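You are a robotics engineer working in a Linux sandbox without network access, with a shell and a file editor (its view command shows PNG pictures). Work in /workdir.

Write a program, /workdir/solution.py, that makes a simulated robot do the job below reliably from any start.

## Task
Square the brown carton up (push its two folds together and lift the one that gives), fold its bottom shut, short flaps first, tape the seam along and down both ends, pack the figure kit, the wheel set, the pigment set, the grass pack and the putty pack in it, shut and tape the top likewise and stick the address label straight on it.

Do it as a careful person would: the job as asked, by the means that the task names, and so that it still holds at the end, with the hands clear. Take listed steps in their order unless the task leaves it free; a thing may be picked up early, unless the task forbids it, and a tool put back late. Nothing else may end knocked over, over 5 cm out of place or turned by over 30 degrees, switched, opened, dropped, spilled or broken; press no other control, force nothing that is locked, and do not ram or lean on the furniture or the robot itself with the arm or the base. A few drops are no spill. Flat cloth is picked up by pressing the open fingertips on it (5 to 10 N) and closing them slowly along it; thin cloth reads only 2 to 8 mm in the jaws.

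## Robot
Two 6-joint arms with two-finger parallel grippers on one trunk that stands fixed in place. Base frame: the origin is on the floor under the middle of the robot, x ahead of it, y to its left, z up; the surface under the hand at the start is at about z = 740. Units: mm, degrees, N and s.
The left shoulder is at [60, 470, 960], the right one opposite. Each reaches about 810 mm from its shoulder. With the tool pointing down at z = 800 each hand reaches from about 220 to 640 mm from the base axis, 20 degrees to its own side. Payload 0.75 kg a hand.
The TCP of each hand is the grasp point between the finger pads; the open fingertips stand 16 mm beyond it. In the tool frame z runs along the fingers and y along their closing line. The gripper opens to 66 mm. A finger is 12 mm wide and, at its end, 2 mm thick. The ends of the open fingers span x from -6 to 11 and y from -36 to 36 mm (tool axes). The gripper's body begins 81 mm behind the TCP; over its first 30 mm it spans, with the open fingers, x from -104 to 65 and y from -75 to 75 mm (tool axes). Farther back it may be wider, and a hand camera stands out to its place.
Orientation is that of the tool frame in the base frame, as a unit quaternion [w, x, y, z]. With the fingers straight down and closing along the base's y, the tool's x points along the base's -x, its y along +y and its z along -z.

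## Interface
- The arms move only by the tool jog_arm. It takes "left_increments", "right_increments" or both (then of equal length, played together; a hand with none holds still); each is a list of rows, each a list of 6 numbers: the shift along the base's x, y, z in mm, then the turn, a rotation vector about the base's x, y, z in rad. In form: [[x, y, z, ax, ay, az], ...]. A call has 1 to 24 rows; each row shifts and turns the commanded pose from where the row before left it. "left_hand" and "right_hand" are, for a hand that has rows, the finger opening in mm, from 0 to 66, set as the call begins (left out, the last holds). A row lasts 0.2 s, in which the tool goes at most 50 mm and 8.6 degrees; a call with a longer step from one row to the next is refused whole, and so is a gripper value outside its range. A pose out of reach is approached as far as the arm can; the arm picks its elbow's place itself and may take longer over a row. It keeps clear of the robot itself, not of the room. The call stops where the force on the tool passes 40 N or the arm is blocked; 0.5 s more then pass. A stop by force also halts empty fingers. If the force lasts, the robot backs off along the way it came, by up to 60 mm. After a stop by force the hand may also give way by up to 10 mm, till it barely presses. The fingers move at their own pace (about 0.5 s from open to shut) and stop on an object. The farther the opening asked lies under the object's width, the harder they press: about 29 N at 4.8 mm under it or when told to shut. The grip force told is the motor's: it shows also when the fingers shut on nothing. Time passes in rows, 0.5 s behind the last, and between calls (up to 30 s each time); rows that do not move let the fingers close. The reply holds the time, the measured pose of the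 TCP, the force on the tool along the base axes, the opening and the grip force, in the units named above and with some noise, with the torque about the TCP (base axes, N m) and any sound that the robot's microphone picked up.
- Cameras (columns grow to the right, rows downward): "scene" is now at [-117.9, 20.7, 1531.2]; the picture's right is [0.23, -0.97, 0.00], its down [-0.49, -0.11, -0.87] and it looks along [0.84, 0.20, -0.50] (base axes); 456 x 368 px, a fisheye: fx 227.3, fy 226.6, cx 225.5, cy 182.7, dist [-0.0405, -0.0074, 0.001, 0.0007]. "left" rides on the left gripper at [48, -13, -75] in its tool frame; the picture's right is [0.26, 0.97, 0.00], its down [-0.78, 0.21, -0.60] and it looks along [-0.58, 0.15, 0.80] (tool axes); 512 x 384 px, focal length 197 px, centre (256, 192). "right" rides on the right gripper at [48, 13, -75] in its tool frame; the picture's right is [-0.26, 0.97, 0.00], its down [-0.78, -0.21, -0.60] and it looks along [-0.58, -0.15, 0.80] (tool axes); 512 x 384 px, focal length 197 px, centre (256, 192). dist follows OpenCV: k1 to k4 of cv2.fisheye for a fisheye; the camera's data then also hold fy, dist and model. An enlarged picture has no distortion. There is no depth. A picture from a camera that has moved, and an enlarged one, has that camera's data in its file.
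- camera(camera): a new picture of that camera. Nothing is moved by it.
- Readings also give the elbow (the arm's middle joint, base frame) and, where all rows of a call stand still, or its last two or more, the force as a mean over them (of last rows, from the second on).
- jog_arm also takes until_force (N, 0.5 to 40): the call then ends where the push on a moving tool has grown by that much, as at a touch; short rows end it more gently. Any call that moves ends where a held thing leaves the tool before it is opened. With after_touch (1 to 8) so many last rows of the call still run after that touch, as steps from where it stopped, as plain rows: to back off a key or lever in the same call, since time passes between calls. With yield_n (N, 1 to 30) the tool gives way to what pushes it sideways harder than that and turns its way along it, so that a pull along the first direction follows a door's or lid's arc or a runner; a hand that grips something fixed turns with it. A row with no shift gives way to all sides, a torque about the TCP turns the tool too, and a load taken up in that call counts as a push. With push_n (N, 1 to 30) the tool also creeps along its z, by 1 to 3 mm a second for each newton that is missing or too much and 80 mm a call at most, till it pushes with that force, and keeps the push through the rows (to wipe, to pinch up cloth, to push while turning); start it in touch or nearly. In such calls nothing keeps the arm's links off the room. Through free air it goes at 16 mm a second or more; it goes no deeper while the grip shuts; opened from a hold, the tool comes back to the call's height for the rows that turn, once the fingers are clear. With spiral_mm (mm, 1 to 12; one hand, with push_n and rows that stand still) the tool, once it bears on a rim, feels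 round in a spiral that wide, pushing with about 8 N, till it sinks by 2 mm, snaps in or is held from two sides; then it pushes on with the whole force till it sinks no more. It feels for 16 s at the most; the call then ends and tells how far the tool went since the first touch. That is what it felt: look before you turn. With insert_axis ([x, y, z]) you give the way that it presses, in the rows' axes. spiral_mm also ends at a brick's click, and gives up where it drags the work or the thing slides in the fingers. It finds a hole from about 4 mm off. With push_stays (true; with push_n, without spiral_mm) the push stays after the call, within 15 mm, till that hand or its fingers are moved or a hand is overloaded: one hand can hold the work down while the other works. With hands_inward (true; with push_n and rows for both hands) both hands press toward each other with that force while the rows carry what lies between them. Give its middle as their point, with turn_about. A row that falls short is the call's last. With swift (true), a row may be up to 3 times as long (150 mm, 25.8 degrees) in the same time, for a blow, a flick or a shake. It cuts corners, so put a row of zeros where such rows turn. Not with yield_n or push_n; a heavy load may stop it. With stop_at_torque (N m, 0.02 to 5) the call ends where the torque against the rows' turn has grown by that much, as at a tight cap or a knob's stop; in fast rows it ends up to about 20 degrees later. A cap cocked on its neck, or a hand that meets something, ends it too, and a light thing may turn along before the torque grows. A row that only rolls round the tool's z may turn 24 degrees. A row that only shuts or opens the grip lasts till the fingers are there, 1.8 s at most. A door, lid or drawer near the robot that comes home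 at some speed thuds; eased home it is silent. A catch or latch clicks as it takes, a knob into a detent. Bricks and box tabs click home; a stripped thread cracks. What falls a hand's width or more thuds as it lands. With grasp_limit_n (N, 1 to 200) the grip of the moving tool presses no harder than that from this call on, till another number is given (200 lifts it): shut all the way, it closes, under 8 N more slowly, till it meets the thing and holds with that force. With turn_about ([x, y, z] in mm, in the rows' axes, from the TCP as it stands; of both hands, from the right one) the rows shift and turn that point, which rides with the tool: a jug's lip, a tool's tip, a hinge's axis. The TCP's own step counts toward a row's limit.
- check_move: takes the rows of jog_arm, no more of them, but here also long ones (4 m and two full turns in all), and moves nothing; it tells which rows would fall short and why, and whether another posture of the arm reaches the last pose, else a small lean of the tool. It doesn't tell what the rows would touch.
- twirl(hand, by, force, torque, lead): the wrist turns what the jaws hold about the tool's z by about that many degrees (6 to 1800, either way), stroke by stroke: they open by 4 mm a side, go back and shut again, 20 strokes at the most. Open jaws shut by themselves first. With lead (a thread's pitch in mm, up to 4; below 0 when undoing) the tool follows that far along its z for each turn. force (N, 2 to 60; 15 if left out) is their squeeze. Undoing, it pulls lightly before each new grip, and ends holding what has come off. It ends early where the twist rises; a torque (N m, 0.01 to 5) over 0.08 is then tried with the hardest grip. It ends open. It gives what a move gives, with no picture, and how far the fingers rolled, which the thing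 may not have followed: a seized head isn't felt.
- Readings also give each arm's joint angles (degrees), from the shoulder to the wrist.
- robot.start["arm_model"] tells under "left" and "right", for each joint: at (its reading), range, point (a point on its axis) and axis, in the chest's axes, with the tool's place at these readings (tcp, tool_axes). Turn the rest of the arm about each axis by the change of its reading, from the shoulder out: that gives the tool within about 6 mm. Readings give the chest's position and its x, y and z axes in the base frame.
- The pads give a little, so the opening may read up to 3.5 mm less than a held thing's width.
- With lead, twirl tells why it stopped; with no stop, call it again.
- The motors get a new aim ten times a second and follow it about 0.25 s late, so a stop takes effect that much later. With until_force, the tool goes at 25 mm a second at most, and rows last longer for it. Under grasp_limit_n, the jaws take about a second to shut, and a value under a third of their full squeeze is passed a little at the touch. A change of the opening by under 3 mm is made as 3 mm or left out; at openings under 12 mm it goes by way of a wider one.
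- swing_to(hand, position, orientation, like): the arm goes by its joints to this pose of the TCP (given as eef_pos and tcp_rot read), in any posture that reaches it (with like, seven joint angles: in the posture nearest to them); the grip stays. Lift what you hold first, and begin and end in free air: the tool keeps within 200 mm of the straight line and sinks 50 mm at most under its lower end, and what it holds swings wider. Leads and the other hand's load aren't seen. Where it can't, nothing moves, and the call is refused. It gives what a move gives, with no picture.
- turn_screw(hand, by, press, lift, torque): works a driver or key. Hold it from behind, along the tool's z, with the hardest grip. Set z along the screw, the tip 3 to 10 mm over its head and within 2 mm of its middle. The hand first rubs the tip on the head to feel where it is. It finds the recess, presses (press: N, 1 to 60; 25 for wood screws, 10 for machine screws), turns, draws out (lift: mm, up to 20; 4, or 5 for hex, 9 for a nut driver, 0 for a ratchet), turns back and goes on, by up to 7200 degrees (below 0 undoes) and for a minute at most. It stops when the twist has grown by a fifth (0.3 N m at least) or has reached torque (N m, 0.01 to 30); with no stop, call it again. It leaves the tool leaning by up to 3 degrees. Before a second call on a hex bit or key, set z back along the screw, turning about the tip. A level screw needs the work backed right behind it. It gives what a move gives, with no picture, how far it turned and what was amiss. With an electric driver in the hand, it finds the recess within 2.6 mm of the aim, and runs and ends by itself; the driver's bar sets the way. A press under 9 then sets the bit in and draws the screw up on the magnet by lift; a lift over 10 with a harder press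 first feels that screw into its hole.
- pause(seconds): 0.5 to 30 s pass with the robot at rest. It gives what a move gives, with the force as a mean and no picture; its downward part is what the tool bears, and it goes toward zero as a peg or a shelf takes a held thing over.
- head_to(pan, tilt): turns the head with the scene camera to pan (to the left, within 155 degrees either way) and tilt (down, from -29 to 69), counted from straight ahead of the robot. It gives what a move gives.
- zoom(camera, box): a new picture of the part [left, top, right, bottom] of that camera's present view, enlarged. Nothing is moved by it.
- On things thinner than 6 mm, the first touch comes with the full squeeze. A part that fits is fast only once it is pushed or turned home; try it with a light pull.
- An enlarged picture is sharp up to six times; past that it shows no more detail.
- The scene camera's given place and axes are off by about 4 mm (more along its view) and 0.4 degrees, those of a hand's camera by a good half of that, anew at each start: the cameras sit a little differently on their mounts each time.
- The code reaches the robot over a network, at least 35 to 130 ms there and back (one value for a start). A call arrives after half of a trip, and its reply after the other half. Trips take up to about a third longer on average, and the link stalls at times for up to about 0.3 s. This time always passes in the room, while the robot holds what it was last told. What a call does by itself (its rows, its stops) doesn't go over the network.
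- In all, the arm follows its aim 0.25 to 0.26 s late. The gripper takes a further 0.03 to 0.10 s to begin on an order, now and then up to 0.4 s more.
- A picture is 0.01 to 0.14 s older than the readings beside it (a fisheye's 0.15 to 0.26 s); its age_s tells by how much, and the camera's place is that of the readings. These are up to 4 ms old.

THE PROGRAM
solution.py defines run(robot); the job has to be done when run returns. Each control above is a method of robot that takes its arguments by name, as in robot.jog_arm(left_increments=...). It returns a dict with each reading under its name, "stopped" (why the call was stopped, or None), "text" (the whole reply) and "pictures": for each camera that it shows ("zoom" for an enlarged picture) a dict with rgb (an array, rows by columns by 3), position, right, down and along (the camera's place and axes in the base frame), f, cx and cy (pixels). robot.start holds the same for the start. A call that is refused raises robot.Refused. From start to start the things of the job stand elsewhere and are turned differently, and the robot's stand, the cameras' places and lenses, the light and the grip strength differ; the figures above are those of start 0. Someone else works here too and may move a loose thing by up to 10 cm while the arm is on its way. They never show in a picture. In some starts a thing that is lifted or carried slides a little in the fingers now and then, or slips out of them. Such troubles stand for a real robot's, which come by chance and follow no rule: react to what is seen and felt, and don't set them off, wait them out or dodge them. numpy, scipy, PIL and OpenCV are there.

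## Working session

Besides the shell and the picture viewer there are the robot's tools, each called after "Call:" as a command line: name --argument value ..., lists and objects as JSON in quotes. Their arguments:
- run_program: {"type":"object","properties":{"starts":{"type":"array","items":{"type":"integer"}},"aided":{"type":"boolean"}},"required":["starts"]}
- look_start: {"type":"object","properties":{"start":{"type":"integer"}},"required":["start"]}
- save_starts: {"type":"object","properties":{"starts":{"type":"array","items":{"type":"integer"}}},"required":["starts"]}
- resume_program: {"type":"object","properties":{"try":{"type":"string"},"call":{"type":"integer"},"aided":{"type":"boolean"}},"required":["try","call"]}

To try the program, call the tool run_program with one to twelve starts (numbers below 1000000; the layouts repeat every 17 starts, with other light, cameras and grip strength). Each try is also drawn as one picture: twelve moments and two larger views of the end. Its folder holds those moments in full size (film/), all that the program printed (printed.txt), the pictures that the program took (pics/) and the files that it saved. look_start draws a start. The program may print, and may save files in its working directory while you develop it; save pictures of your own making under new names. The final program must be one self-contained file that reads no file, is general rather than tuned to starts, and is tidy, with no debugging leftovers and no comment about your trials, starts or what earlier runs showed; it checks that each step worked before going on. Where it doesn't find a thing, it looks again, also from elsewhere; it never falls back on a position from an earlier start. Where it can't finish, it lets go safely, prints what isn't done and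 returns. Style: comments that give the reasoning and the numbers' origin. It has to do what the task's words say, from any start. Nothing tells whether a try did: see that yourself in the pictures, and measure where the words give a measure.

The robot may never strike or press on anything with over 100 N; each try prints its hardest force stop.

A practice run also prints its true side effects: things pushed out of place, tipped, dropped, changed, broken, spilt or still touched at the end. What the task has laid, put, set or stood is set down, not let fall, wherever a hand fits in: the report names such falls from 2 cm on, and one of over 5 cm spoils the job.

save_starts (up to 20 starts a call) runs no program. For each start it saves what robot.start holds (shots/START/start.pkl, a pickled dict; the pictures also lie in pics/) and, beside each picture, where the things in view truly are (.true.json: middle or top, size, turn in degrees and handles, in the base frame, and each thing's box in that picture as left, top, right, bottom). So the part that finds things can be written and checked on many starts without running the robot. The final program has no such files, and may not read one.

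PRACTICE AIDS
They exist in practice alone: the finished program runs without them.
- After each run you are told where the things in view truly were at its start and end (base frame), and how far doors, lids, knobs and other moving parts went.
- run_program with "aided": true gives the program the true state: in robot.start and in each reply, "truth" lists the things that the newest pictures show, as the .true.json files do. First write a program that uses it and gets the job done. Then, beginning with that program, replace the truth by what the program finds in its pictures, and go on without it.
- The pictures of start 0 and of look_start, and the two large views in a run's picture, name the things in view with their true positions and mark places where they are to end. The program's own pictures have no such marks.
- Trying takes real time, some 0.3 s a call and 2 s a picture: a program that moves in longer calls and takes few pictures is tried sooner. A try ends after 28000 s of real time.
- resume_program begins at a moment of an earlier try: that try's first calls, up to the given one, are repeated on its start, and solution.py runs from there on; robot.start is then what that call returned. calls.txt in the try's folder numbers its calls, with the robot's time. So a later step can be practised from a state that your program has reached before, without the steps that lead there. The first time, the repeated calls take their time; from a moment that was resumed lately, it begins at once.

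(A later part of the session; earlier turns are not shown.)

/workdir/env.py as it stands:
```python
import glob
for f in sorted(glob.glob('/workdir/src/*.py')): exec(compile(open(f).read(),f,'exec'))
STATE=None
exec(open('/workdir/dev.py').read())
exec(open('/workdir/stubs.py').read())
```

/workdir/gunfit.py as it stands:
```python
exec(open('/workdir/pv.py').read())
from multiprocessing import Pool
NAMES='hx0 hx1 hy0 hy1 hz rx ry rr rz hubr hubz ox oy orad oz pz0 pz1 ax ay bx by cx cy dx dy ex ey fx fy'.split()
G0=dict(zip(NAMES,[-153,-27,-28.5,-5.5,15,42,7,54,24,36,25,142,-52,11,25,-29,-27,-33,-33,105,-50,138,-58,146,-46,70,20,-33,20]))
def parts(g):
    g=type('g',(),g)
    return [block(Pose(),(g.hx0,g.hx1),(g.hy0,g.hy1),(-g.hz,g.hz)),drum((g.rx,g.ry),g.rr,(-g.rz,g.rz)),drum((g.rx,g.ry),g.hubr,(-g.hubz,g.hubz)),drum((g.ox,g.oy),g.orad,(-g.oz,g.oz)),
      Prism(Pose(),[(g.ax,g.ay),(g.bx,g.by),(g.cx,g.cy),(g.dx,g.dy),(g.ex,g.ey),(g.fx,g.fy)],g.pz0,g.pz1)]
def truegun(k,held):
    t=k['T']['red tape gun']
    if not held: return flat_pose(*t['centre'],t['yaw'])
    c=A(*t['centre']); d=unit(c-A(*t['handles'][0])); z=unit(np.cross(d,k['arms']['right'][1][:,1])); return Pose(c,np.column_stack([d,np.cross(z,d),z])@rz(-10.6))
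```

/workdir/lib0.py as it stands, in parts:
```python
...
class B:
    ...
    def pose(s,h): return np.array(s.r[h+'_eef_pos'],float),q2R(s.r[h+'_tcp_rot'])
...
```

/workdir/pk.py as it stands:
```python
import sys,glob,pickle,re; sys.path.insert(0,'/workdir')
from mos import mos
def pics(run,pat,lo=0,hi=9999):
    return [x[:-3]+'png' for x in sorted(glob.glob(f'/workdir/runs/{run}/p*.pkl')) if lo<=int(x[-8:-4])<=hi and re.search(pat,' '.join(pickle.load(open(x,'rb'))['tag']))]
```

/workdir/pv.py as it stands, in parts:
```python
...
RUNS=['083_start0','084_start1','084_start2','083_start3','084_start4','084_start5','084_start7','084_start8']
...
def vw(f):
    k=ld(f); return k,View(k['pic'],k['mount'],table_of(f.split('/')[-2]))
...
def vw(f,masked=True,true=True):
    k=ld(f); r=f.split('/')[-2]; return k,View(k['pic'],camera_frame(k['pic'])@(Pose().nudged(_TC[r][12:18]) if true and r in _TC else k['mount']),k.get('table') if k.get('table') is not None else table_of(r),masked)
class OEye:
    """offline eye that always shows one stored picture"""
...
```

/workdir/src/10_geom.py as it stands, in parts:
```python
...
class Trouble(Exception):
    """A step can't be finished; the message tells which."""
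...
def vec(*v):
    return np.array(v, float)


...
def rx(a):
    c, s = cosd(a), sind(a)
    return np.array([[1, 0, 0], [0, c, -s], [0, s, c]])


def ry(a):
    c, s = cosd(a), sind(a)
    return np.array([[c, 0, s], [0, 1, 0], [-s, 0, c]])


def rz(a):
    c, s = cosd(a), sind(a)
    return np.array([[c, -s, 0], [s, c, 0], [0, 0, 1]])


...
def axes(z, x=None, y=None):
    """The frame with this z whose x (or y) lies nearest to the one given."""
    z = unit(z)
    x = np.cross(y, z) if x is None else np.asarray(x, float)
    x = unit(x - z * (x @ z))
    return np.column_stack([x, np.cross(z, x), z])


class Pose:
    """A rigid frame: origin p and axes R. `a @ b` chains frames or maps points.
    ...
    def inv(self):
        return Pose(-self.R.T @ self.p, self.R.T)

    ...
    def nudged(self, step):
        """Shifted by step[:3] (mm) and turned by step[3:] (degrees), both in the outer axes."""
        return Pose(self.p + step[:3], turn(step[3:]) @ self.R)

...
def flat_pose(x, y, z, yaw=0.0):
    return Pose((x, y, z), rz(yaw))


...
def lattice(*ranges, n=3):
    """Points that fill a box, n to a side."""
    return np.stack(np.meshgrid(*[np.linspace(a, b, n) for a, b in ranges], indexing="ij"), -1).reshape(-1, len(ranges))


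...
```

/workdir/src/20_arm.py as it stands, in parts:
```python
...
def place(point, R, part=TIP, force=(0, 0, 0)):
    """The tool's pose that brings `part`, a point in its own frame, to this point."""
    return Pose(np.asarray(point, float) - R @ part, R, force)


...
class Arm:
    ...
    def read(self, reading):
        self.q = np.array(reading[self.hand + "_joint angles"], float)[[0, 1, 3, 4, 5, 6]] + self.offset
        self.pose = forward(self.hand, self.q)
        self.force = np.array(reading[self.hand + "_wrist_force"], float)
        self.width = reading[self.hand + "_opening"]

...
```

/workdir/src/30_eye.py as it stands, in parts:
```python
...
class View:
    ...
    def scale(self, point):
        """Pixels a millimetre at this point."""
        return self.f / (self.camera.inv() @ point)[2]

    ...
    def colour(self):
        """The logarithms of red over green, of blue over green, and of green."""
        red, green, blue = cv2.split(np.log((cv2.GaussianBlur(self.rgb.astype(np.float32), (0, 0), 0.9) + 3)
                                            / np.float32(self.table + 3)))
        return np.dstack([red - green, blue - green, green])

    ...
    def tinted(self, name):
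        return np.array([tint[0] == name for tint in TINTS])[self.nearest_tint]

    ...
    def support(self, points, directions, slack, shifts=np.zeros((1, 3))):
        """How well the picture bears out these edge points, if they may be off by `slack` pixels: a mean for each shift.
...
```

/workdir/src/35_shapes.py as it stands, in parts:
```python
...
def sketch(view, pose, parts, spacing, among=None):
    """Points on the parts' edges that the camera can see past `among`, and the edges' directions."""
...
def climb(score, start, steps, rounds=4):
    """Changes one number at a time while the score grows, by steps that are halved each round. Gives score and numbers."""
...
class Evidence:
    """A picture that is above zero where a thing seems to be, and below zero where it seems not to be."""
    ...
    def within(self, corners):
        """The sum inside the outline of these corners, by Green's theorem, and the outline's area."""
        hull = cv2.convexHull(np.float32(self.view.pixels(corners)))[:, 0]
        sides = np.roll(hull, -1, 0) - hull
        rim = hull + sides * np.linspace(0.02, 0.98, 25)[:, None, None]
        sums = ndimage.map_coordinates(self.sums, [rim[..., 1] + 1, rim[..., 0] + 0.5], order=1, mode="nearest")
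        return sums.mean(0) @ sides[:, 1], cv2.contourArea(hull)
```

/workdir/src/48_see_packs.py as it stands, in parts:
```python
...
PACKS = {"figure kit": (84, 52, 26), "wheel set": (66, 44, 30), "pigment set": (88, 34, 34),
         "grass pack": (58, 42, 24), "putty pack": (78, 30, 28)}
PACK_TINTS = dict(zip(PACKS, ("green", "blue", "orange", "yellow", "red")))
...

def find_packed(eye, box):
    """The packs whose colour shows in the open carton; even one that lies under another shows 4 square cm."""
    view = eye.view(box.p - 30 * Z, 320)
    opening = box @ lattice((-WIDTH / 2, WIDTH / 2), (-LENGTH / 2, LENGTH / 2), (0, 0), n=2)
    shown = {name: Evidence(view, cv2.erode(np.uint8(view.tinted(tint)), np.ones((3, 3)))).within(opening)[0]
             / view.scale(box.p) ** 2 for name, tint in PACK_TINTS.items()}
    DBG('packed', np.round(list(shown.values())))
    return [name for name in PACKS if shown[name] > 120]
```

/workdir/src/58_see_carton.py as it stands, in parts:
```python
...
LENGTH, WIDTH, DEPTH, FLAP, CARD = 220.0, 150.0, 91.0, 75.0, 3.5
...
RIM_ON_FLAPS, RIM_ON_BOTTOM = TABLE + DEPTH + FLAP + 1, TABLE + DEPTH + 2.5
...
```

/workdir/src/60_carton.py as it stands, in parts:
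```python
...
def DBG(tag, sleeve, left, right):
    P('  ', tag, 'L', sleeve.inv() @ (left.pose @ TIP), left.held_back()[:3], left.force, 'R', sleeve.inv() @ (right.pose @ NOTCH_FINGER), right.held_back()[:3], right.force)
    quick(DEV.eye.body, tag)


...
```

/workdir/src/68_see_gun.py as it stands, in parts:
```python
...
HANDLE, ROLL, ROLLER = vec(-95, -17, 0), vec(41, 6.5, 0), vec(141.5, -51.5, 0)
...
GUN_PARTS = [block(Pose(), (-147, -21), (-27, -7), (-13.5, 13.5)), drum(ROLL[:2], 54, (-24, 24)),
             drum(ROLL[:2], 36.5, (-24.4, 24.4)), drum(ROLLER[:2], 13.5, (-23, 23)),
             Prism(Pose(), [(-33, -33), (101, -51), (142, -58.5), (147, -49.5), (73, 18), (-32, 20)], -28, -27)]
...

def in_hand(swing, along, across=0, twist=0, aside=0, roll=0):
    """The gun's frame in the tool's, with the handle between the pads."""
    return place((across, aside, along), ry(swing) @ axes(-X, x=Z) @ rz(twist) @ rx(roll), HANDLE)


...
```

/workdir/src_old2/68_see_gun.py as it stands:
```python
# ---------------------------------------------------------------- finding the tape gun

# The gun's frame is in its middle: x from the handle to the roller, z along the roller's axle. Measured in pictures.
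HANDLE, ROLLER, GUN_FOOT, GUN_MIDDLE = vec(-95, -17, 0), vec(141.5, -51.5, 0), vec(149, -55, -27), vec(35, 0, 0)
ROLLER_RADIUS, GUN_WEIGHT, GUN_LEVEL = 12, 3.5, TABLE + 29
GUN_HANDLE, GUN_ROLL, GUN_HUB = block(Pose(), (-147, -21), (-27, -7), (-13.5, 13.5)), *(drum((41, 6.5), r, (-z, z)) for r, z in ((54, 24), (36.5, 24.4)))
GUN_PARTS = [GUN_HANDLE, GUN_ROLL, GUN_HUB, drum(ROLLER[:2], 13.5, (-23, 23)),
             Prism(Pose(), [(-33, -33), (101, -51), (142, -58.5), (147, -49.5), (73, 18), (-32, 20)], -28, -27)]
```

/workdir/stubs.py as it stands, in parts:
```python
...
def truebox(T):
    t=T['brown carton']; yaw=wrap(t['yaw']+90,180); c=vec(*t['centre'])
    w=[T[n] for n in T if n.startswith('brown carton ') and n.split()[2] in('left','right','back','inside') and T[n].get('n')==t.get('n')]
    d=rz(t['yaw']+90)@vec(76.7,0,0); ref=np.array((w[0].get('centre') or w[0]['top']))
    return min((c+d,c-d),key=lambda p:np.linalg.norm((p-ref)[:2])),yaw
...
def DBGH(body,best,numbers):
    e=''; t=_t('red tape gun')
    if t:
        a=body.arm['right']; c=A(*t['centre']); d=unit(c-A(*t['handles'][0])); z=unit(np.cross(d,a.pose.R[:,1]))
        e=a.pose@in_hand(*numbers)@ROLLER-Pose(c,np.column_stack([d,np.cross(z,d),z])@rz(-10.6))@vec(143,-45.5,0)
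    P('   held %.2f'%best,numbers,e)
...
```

View /workdir/v/a.png

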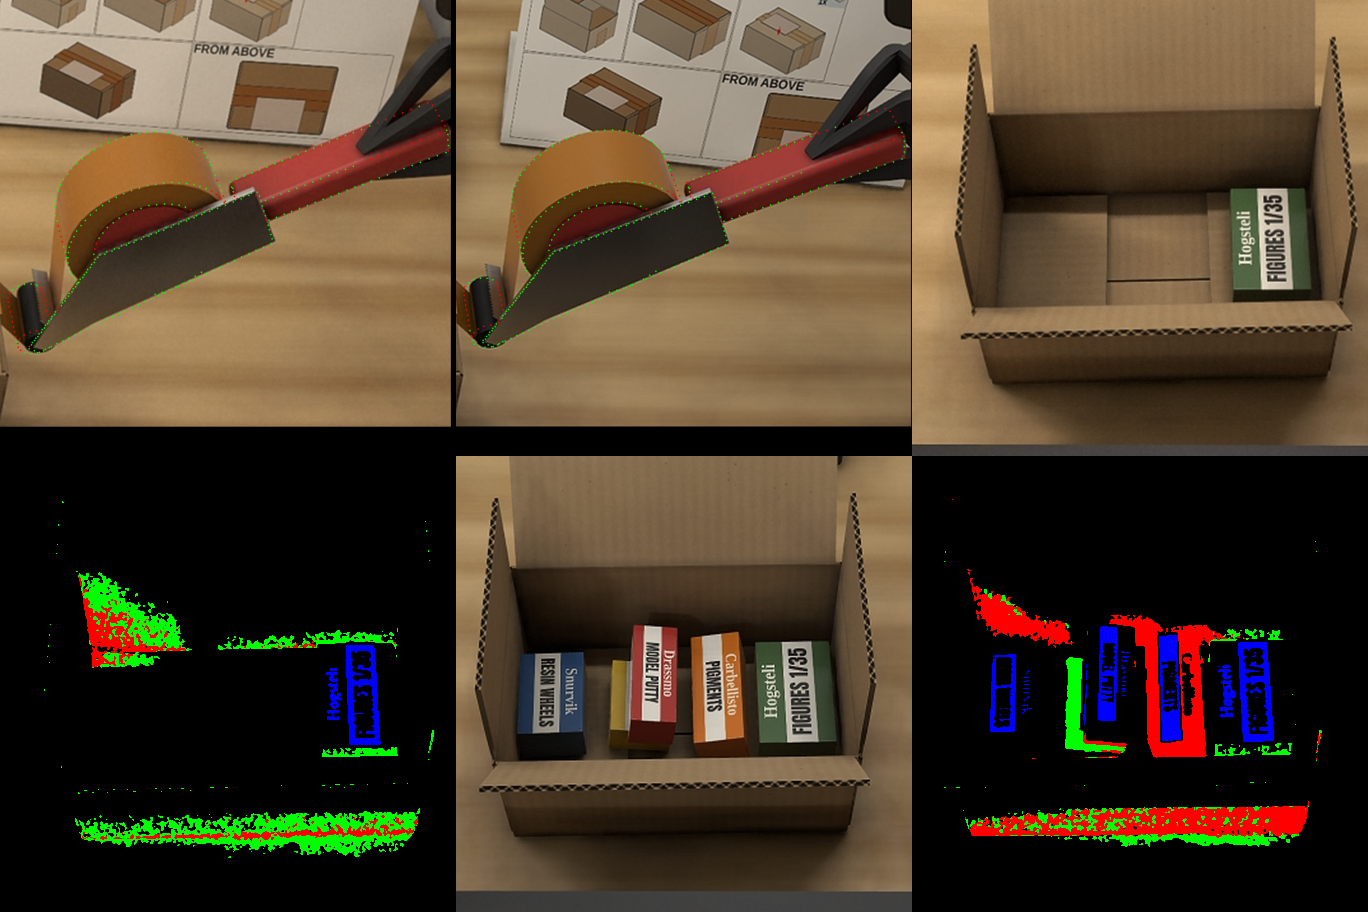

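```bash
cd /workdir; python3 - <<'E'
s=open('/workdir/src/68_see_gun.py').read()
a=s.index("def in_hand")
s=s[:a]+'''def in_hand(swing, along, across, twist):
    """The gun's frame in the tool's, with the handle between the pads; its weight rolls it there by 1.5 degrees."""
    return place((across, 0, along), ry(swing) @ axes(-X, x=Z) @ rz(twist) @ rx(1.5), HANDLE)


def find_held_gun(body, eye):
    """The gun swings between the pads under its own weight and slides a little, so it is looked at before each use."""
    arm = body.arm["right"]
    for span in (360, 460):
        view = eye.view(arm.pose @ vec(-50, 0, 110), span, masked=False)
        points, directions = sketch(view, arm.pose @ in_hand(-25, 15, 0, 0), GUN_PARTS, 4)

        def score(numbers, slack):
            gun = arm.pose @ in_hand(*numbers)
            unusual = (numbers[2] / 30) ** 2 + (numbers[3] / 5) ** 2
            return view.support(gun @ points, directions @ gun.R.T, slack)[0] * (1 - unusual)

        starts = [(*start, across, 0) for start in lattice((-50, 10), (-20, 60), n=21) for across in (-8, 0, 8)]
        starts.sort(key=lambda numbers: -score(numbers, 3))
        fits = [climb(lambda n: score(n, 1.5), start, (1, 2, 2, 0.5), 2) for start in starts[:6]]
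        best, numbers = climb(lambda n: score(n, 0.7), max(fits, key=first)[1], (0.5, 1, 1, 0.5), 2)
        DBGH(body, best, numbers)
        if best > 0.12:         # it scores about 0.24
            return in_hand(*numbers)
    raise Trouble("the tape gun isn't to be seen in the hand")
'''
open('/workdir/src/68_see_gun.py','w').write(s)
E
cat > t.py <<'E'
exec(open('/workdir/pv.py').read())
import time
class B: pass
for r in RUNS:
    f=pics(r,'t_find_held_gun'); o=[]
    P=lambda *a:o.append(' '.join(map(str,a)).strip())
    for x in f[1:3]+f[6:7]:
        e=OEye(x,False); b=B(); a=B(); a.pose=Pose(*e.k['arms']['right'][:2]); b.arm={'right':a}; t=time.time()
        try: find_held_gun(b,e)
        except Trouble as q: print(q)
    print(' | '.join(o))
print(time.time()-t)
for th in (-1.1,-.9,-.7):
  lo=np.full(5,9999.);hi=np.zeros(5)
  for r in RUNS:
    for x in pics(r,'t_find_packed'):
        k,view=vw(x); p,yaw=truebox(k['T']); box=flat_pose(*p[:2],RIM_ON_BOTTOM,yaw)
        opening = box @ lattice((-WIDTH / 2, WIDTH / 2), (-LENGTH / 2, LENGTH / 2), (0, 0), n=2)
        lit=view.colour[...,2]+np.maximum(view.colour[...,:2].max(2),0)>th
        for i,(n,tint) in enumerate(PACK_TINTS.items()):
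            a=Evidence(view, cv2.erode(np.uint8(view.tinted(tint)&lit), np.ones((3, 3)))).within(opening)[0]/view.scale(box.p)**2
            if n in k['T'] and k['T'][n]['centre'][1]<150: lo[i]=min(lo[i],a)
            else: hi[i]=max(hi[i],a)
  print(th,lo,hi)
E
OMP_NUM_THREADS=1 python3 t.py
```

```text
held 0.25 [-23.5  17.   -3.    0.2] [-0.2 -3.1  2.3] | held 0.24 [-24.2  15.5  -3.   -0.2] [ 1.8 -4.8 -1.3] | held 0.25 [-23.8  16.   -3.    0.2] [ 2.5 -4.6 -0.7]
held 0.25 [-15.8  30.5  -4.   -0.2] [ 3.6 -1.6  5.1] | held 0.23 [-15.5  30.   -6.    0. ] [ 5.7 -1.4  2.7] | held 0.24 [-24.8  23.5  -6.    0. ] [ 4.6 -1.2  3. ]
held 0.23 [-20.2   6.    4.    0.2] [-2.8 -5.8  4.6] | held 0.22 [-20.    7.5   0.5   0. ] [-3.7 -4.3  3.2] | held 0.23 [-19.   8.   0.   0.] [-3.7 -4.4  2.9]
held 0.25 [-27.5  16.    0.5   0.2] [-3.  -3.1  2. ] | held 0.24 [-27.   16.    0.5   0. ] [-4.1 -4.3 -0.1] | held 0.23 [-33.   12.5   1.5   0. ] [-3.1 -3.5  0.7]
held 0.24 [-32.8  11.    2.    0.2] [-1.  -7.5  0.3] | held 0.24 [-32.2  10.    2.    0.2] [-1.1 -6.  -1.1] | held 0.24 [-34.5  17.5  -3.    0. ] [-5.1 -3.3  3. ]
held 0.24 [-12.   14.5  -1.5   0.2] [-7.8 -3.2  3.4] | held 0.19 [-9.8 18.5 -2.  -1. ] [-18.6   8.8  15.1] | held 0.20 [-11.   17.   -1.5  -0.5] [-20.2   9.4  15.6]
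held 0.25 [-16.8  11.5   3.    0.5] [-4.2 -2.7  1.4] | held 0.23 [-17.   12.5   0.   -0.5] [-3.  -1.7  1.3] | held 0.24 [-13.   13.5  -1.5  -0.5] [-8.7  1.1  3.9]
held 0.24 [-12.8  11.5   2.    0. ] [-5.  -3.   1.2] | held 0.21 [-11.  15.   0.  -1.] [-13.1   4.3   7.4] | held 0.20 [-9.  18.5  1.  -0.5] [-17.5   8.7  12.8]
0.829925537109375
-1.1 [1153.8  770.9  783.3  365.2  671.3] [0. 0. 0. 0. 0.]
-0.9 [801.9 755.4 737.1 315.4 626.4] [0. 0. 0. 0. 0.]
-0.7 [459.5 673.3 695.5 278.3 597.4] [0. 0. 0. 0. 0.]
```

```bash
cd /workdir; grep -E "ingun|roller" runs/084_start5/log.txt | head -13 | cut -c1-170; cat > t.py <<'E'
exec(open('/workdir/gunfit.py').read())
for r in ('084_start5','084_start2'):
  for x in pics(r,'t_find_held_gun')[1:3]:
    k,v=vw(x,False,False); tool=Pose(*k['arms']['right'][:2]); g=truegun(k,True)@flat_pose(0,1,0,1.5)
    print(x[-9:],'q',k['arms']['right'][2],'age',k['pic'].get('age_s'))
    p,d=sketch(v,g,GUN_PARTS,3); pose=g
    for slack in(2.5,1.5,.7):
        def f(a):
            q=pose@Pose().nudged(a); return v.support(q@p,d@q.R.T,slack)[0]
        c,a=climb(f,np.zeros(6),[1.5]*3+[.7]*3,3); pose=pose@Pose().nudged(a)
    for G in g,pose:
        h=tool.inv()@G
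        print('  %.2f'%c,h@HANDLE,Rotation.from_matrix(axes(-X,x=Z).T@h.R).as_euler('YZX',degrees=True))
E
python3 t.py
```

```text
248 ingun [-56.3 -36.2 250.5] [-2.5 -2.4 21.3] swing -13 lean 0
257 ingun [-58.4 -40.3 248. ] [-5.3 -2.7 19.2] swing -13 lean -1
259 ingun [-61.  -33.7 247.6] [-4.5 -1.7 18.7] swing -14 lean 1
259    down roller [ 2.6 25.2 12.1] lean 39 e [ 1.1  0.8 -3.5 -0.2  0.1  0.3] [9. 7. 8.] L [ 0.9 -2.   2.5]
261 ingun [-59.6 -22.9 249.7] [-3.4 -1.5 19.5] swing -14 lean 3
261    end roller [ -0.  -95.6  12.6] lean 41 e [ 3.  -1.3 -6.2 -1.1  0.8  0.3] [10.  6.  5.] L [ 0.3 -2.5  2.5]
268 ingun [-58.  -63.2 243.6] [-3.8 -1.9 20.1] swing -14 lean -7
269 ingun [-57.2 -64.  243.7] [-3.2 -1.6 20.5] swing -14 lean -7
269    touch roller [  -0.9 -130.9  -14.4] lean 65 e [ 0.9 -2.3 -0.4 -0.3  0.4 -0. ] [ 0. -0. -0.] L [ 2.5 -1.2  0.2]
270 ingun [-55.4 -95.3 233.6] [-3.6 -5.9 19.3] swing -14 lean -14
270    wall roller [  -1.4 -127.7  -65.3] lean 60 e [ 1.1 -0.9 -1.3 -0.5  1.2 -0.3] [ 1. -8.  2.] L [ 0.5 -0.3  0.2]
271 ingun [ -53.4 -107.8  230.8] [-4.6 -7.8 20.6] swing -13 lean -17
271    cut roller [   0.4 -141.3  -63.8] lean 32 e [ 1.1  1.5  3.7  0.8 -0.  -0.2] [-1. -9. -4.] L [-1.6 -3.2  0.3]
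p0257.png q [38.4 18.6 53.3 38.5 95.1 39.1] age 0.235
  0.24 [-5.  -3.7 18.1] [-13.1   0.8  -0. ]
  0.24 [-2.7 -0.7 15.7] [-12.2   0.1   2.3]
p0268.png q [ -4.3   5.5 110.6  58.   96.9 -26.3] age 0.219
  0.23 [-3.5 -2.8 18.9] [-13.6  -5.1  -0. ]
  0.23 [-4.3 -1.  16.6] [-12.6  -4.9   1.3]
p0258.png q [38.6 21.3 51.5 42.5 99.2 38.9] age 0.209
  0.24 [-3.  -1.6 11.1] [-19.6   0.6   0. ]
  0.24 [ 0.3 -2.4  6.7] [-19.9   0.4   2.1]
p0269.png q [ -2.4   8.4 108.1  56.1 101.2 -25.8] age 0.213
  0.22 [-3.5 -0.3 12.1] [-20.2  -0.6  -0. ]
  0.22 [-1.1 -2.3  6.8] [-20.   -0.1   2.3]
```

```bash
cd /workdir; python3 - <<'E'
s=open('/workdir/src/68_see_gun.py').read()
a=s.index("def in_hand")
s=s[:a]+'''def in_hand(swing, along, twist, across=0, aside=0):
    """The gun's frame in the tool's, with the handle between the pads; its weight rolls it there by 1.5 degrees."""
    return place((across, aside, along), ry(swing) @ axes(-X, x=Z) @ rz(twist) @ rx(1.5), HANDLE)


def find_held_gun(body, eye):
    """The gun swings and twists between the pads and slides a little, so it is looked at before each use."""
    arm = body.arm["right"]
    for span in (360, 460):
        view = eye.view(arm.pose @ vec(-50, 0, 110), span, masked=False)
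        points, directions = sketch(view, arm.pose @ in_hand(-25, 15, 0), GUN_PARTS, 4)

        def score(numbers, slack):
            gun = arm.pose @ in_hand(*numbers)
            off_middle = (numbers[3] / 40) ** 2 + (numbers[4] / 8) ** 2
            return view.support(gun @ points, directions @ gun.R.T, slack)[0] * (1 - off_middle)

        starts = [(*start, twist, 0, 0) for start in lattice((-48, 6), (-15, 57), n=19) for twist in range(3, -13, -2)]
        starts.sort(key=lambda numbers: -score(numbers, 3))
        fits = [climb(lambda n: score(n, 1.5), start, (1, 2, 1, 2, 1), 2) for start in starts[:12]]
        best, numbers = max((climb(lambda n: score(n, 0.7), fit[1], (0.5, 1, 0.5, 1, 0.5), 2) for fit in fits), key=first)
        DBGH(body, best, numbers)
        if best > 0.12:         # it scores about 0.24
            return in_hand(*numbers)
    raise Trouble("the tape gun isn't to be seen in the hand")
'''
open('/workdir/src/68_see_gun.py','w').write(s)
s=open('/workdir/src/48_see_packs.py').read()
a=s.index("def find_packed")
s=s[:a]+'''def find_packed(eye, box):
    """The packs whose colour shows in the open carton; even one that lies under another shows over 300 square mm."""
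    view = eye.view(box.p - 30 * Z, 320)
    opening = box @ lattice((-WIDTH / 2, WIDTH / 2), (-LENGTH / 2, LENGTH / 2), (0, 0), n=2)
    lit = view.colour[..., 2] + view.colour[..., :2].max(2).clip(0) > -1       # card in deep shade looks orange
    shown = {name: Evidence(view, cv2.erode(np.uint8(view.tinted(tint) & lit), np.ones((3, 3)))).within(opening)[0]
             for name, tint in PACK_TINTS.items()}
    DBG('packed', np.round(list(shown.values())) // view.scale(box.p) ** 2)
    return [name for name in PACKS if shown[name] > 100 * view.scale(box.p) ** 2]
'''
open('/workdir/src/48_see_packs.py','w').write(s)
E
cat > t.py <<'E'
exec(open('/workdir/pv.py').read())
import time
class B: pass
for r in RUNS:
    f=pics(r,'t_find_held_gun'); o=[]
    P=lambda *a:o.append(' '.join(map(str,a)).strip()[5:])
    for x in f[1:3]+f[6:7]:
        e=OEye(x,False); b=B(); a=B(); a.pose=Pose(*e.k['arms']['right'][:2]); b.arm={'right':a}; t=time.time()
        try: find_held_gun(b,e)
        except Trouble as q: print(q)
    print(' | '.join(o))
print(time.time()-t)
E
OMP_NUM_THREADS=1 python3 t.py
```

```text
0.25 [-23.8  17.    0.2  -1.5   0.5] [-0.6 -3.1  3. ] | 0.24 [-23.5  16.    0.5  -3.    0.5] [-1.6 -2.6  1.7] | 0.25 [-23.   16.    0.8  -3.5   0. ] [-0.1 -3.2  1. ]
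0.25 [-15.2  30.   -0.2  -4.5   0.2] [ 2.2 -1.8  5.6] | 0.24 [-15.5  30.    0.   -6.    0. ] [ 5.7 -1.4  2.7] | 0.25 [-24.8  23.5   0.   -6.5   0. ] [ 5.1 -1.   2.9]
0.23 [-20.5   6.5   0.    3.   -0.2] [-0.9 -6.3  3.3] | 0.22 [-19.    8.    1.    0.   -0.2] [-7.7 -1.7  6.3] | 0.23 [-19.   8.   0.   0.   0.] [-3.7 -4.4  2.9]
0.25 [-26.8  15.    0.8   1.5   0. ] [-6.6 -2.2  4.1] | 0.25 [-27.   16.    0.    0.5  -0.2] [-4.1 -4.4 -0.4] | 0.23 [-33.   12.    0.    1.5  -0.2] [-2.8 -4.   0.6]
0.25 [-32.5  11.    0.5   2.5   0. ] [-2.5 -6.8  1. ] | 0.24 [-31.5  10.5   1.    2.    0. ] [-4.5 -4.   1.4] | 0.25 [-35.5  17.5  -1.2  -3.    0.5] [-1.2 -6.3 -0.9]
0.24 [-12.5  14.5   0.   -0.5   0.5] [-6.7 -3.8  3.3] | 0.23 [-12.  17.  -4.  -3.   0.] [-7.6  1.1  5.3] | 0.24 [-15.2  16.   -4.8  -1.    0.2] [-3.7 -2.4  1.5]
0.25 [-16.8  12.    0.5   2.   -0.2] [-3.4 -2.4  0.7] | 0.24 [-17.5  12.   -1.5  -1.   -0.5] [ 0.3 -4.2 -2.6] | 0.24 [-15.   12.5  -2.2  -0.5   0.2] [-1.5 -3.9 -1.8]
0.24 [-13.   11.5   0.    2.5   0.2] [-4.5 -2.8  1.5] | 0.25 [-12.8  14.   -3.2   0.    0.2] [-5.5 -1.5  0.2] | 0.25 [-12.8  17.5  -4.8   0.5   0. ] [-2.1 -3.1 -1.5]
1.1467225551605225
```

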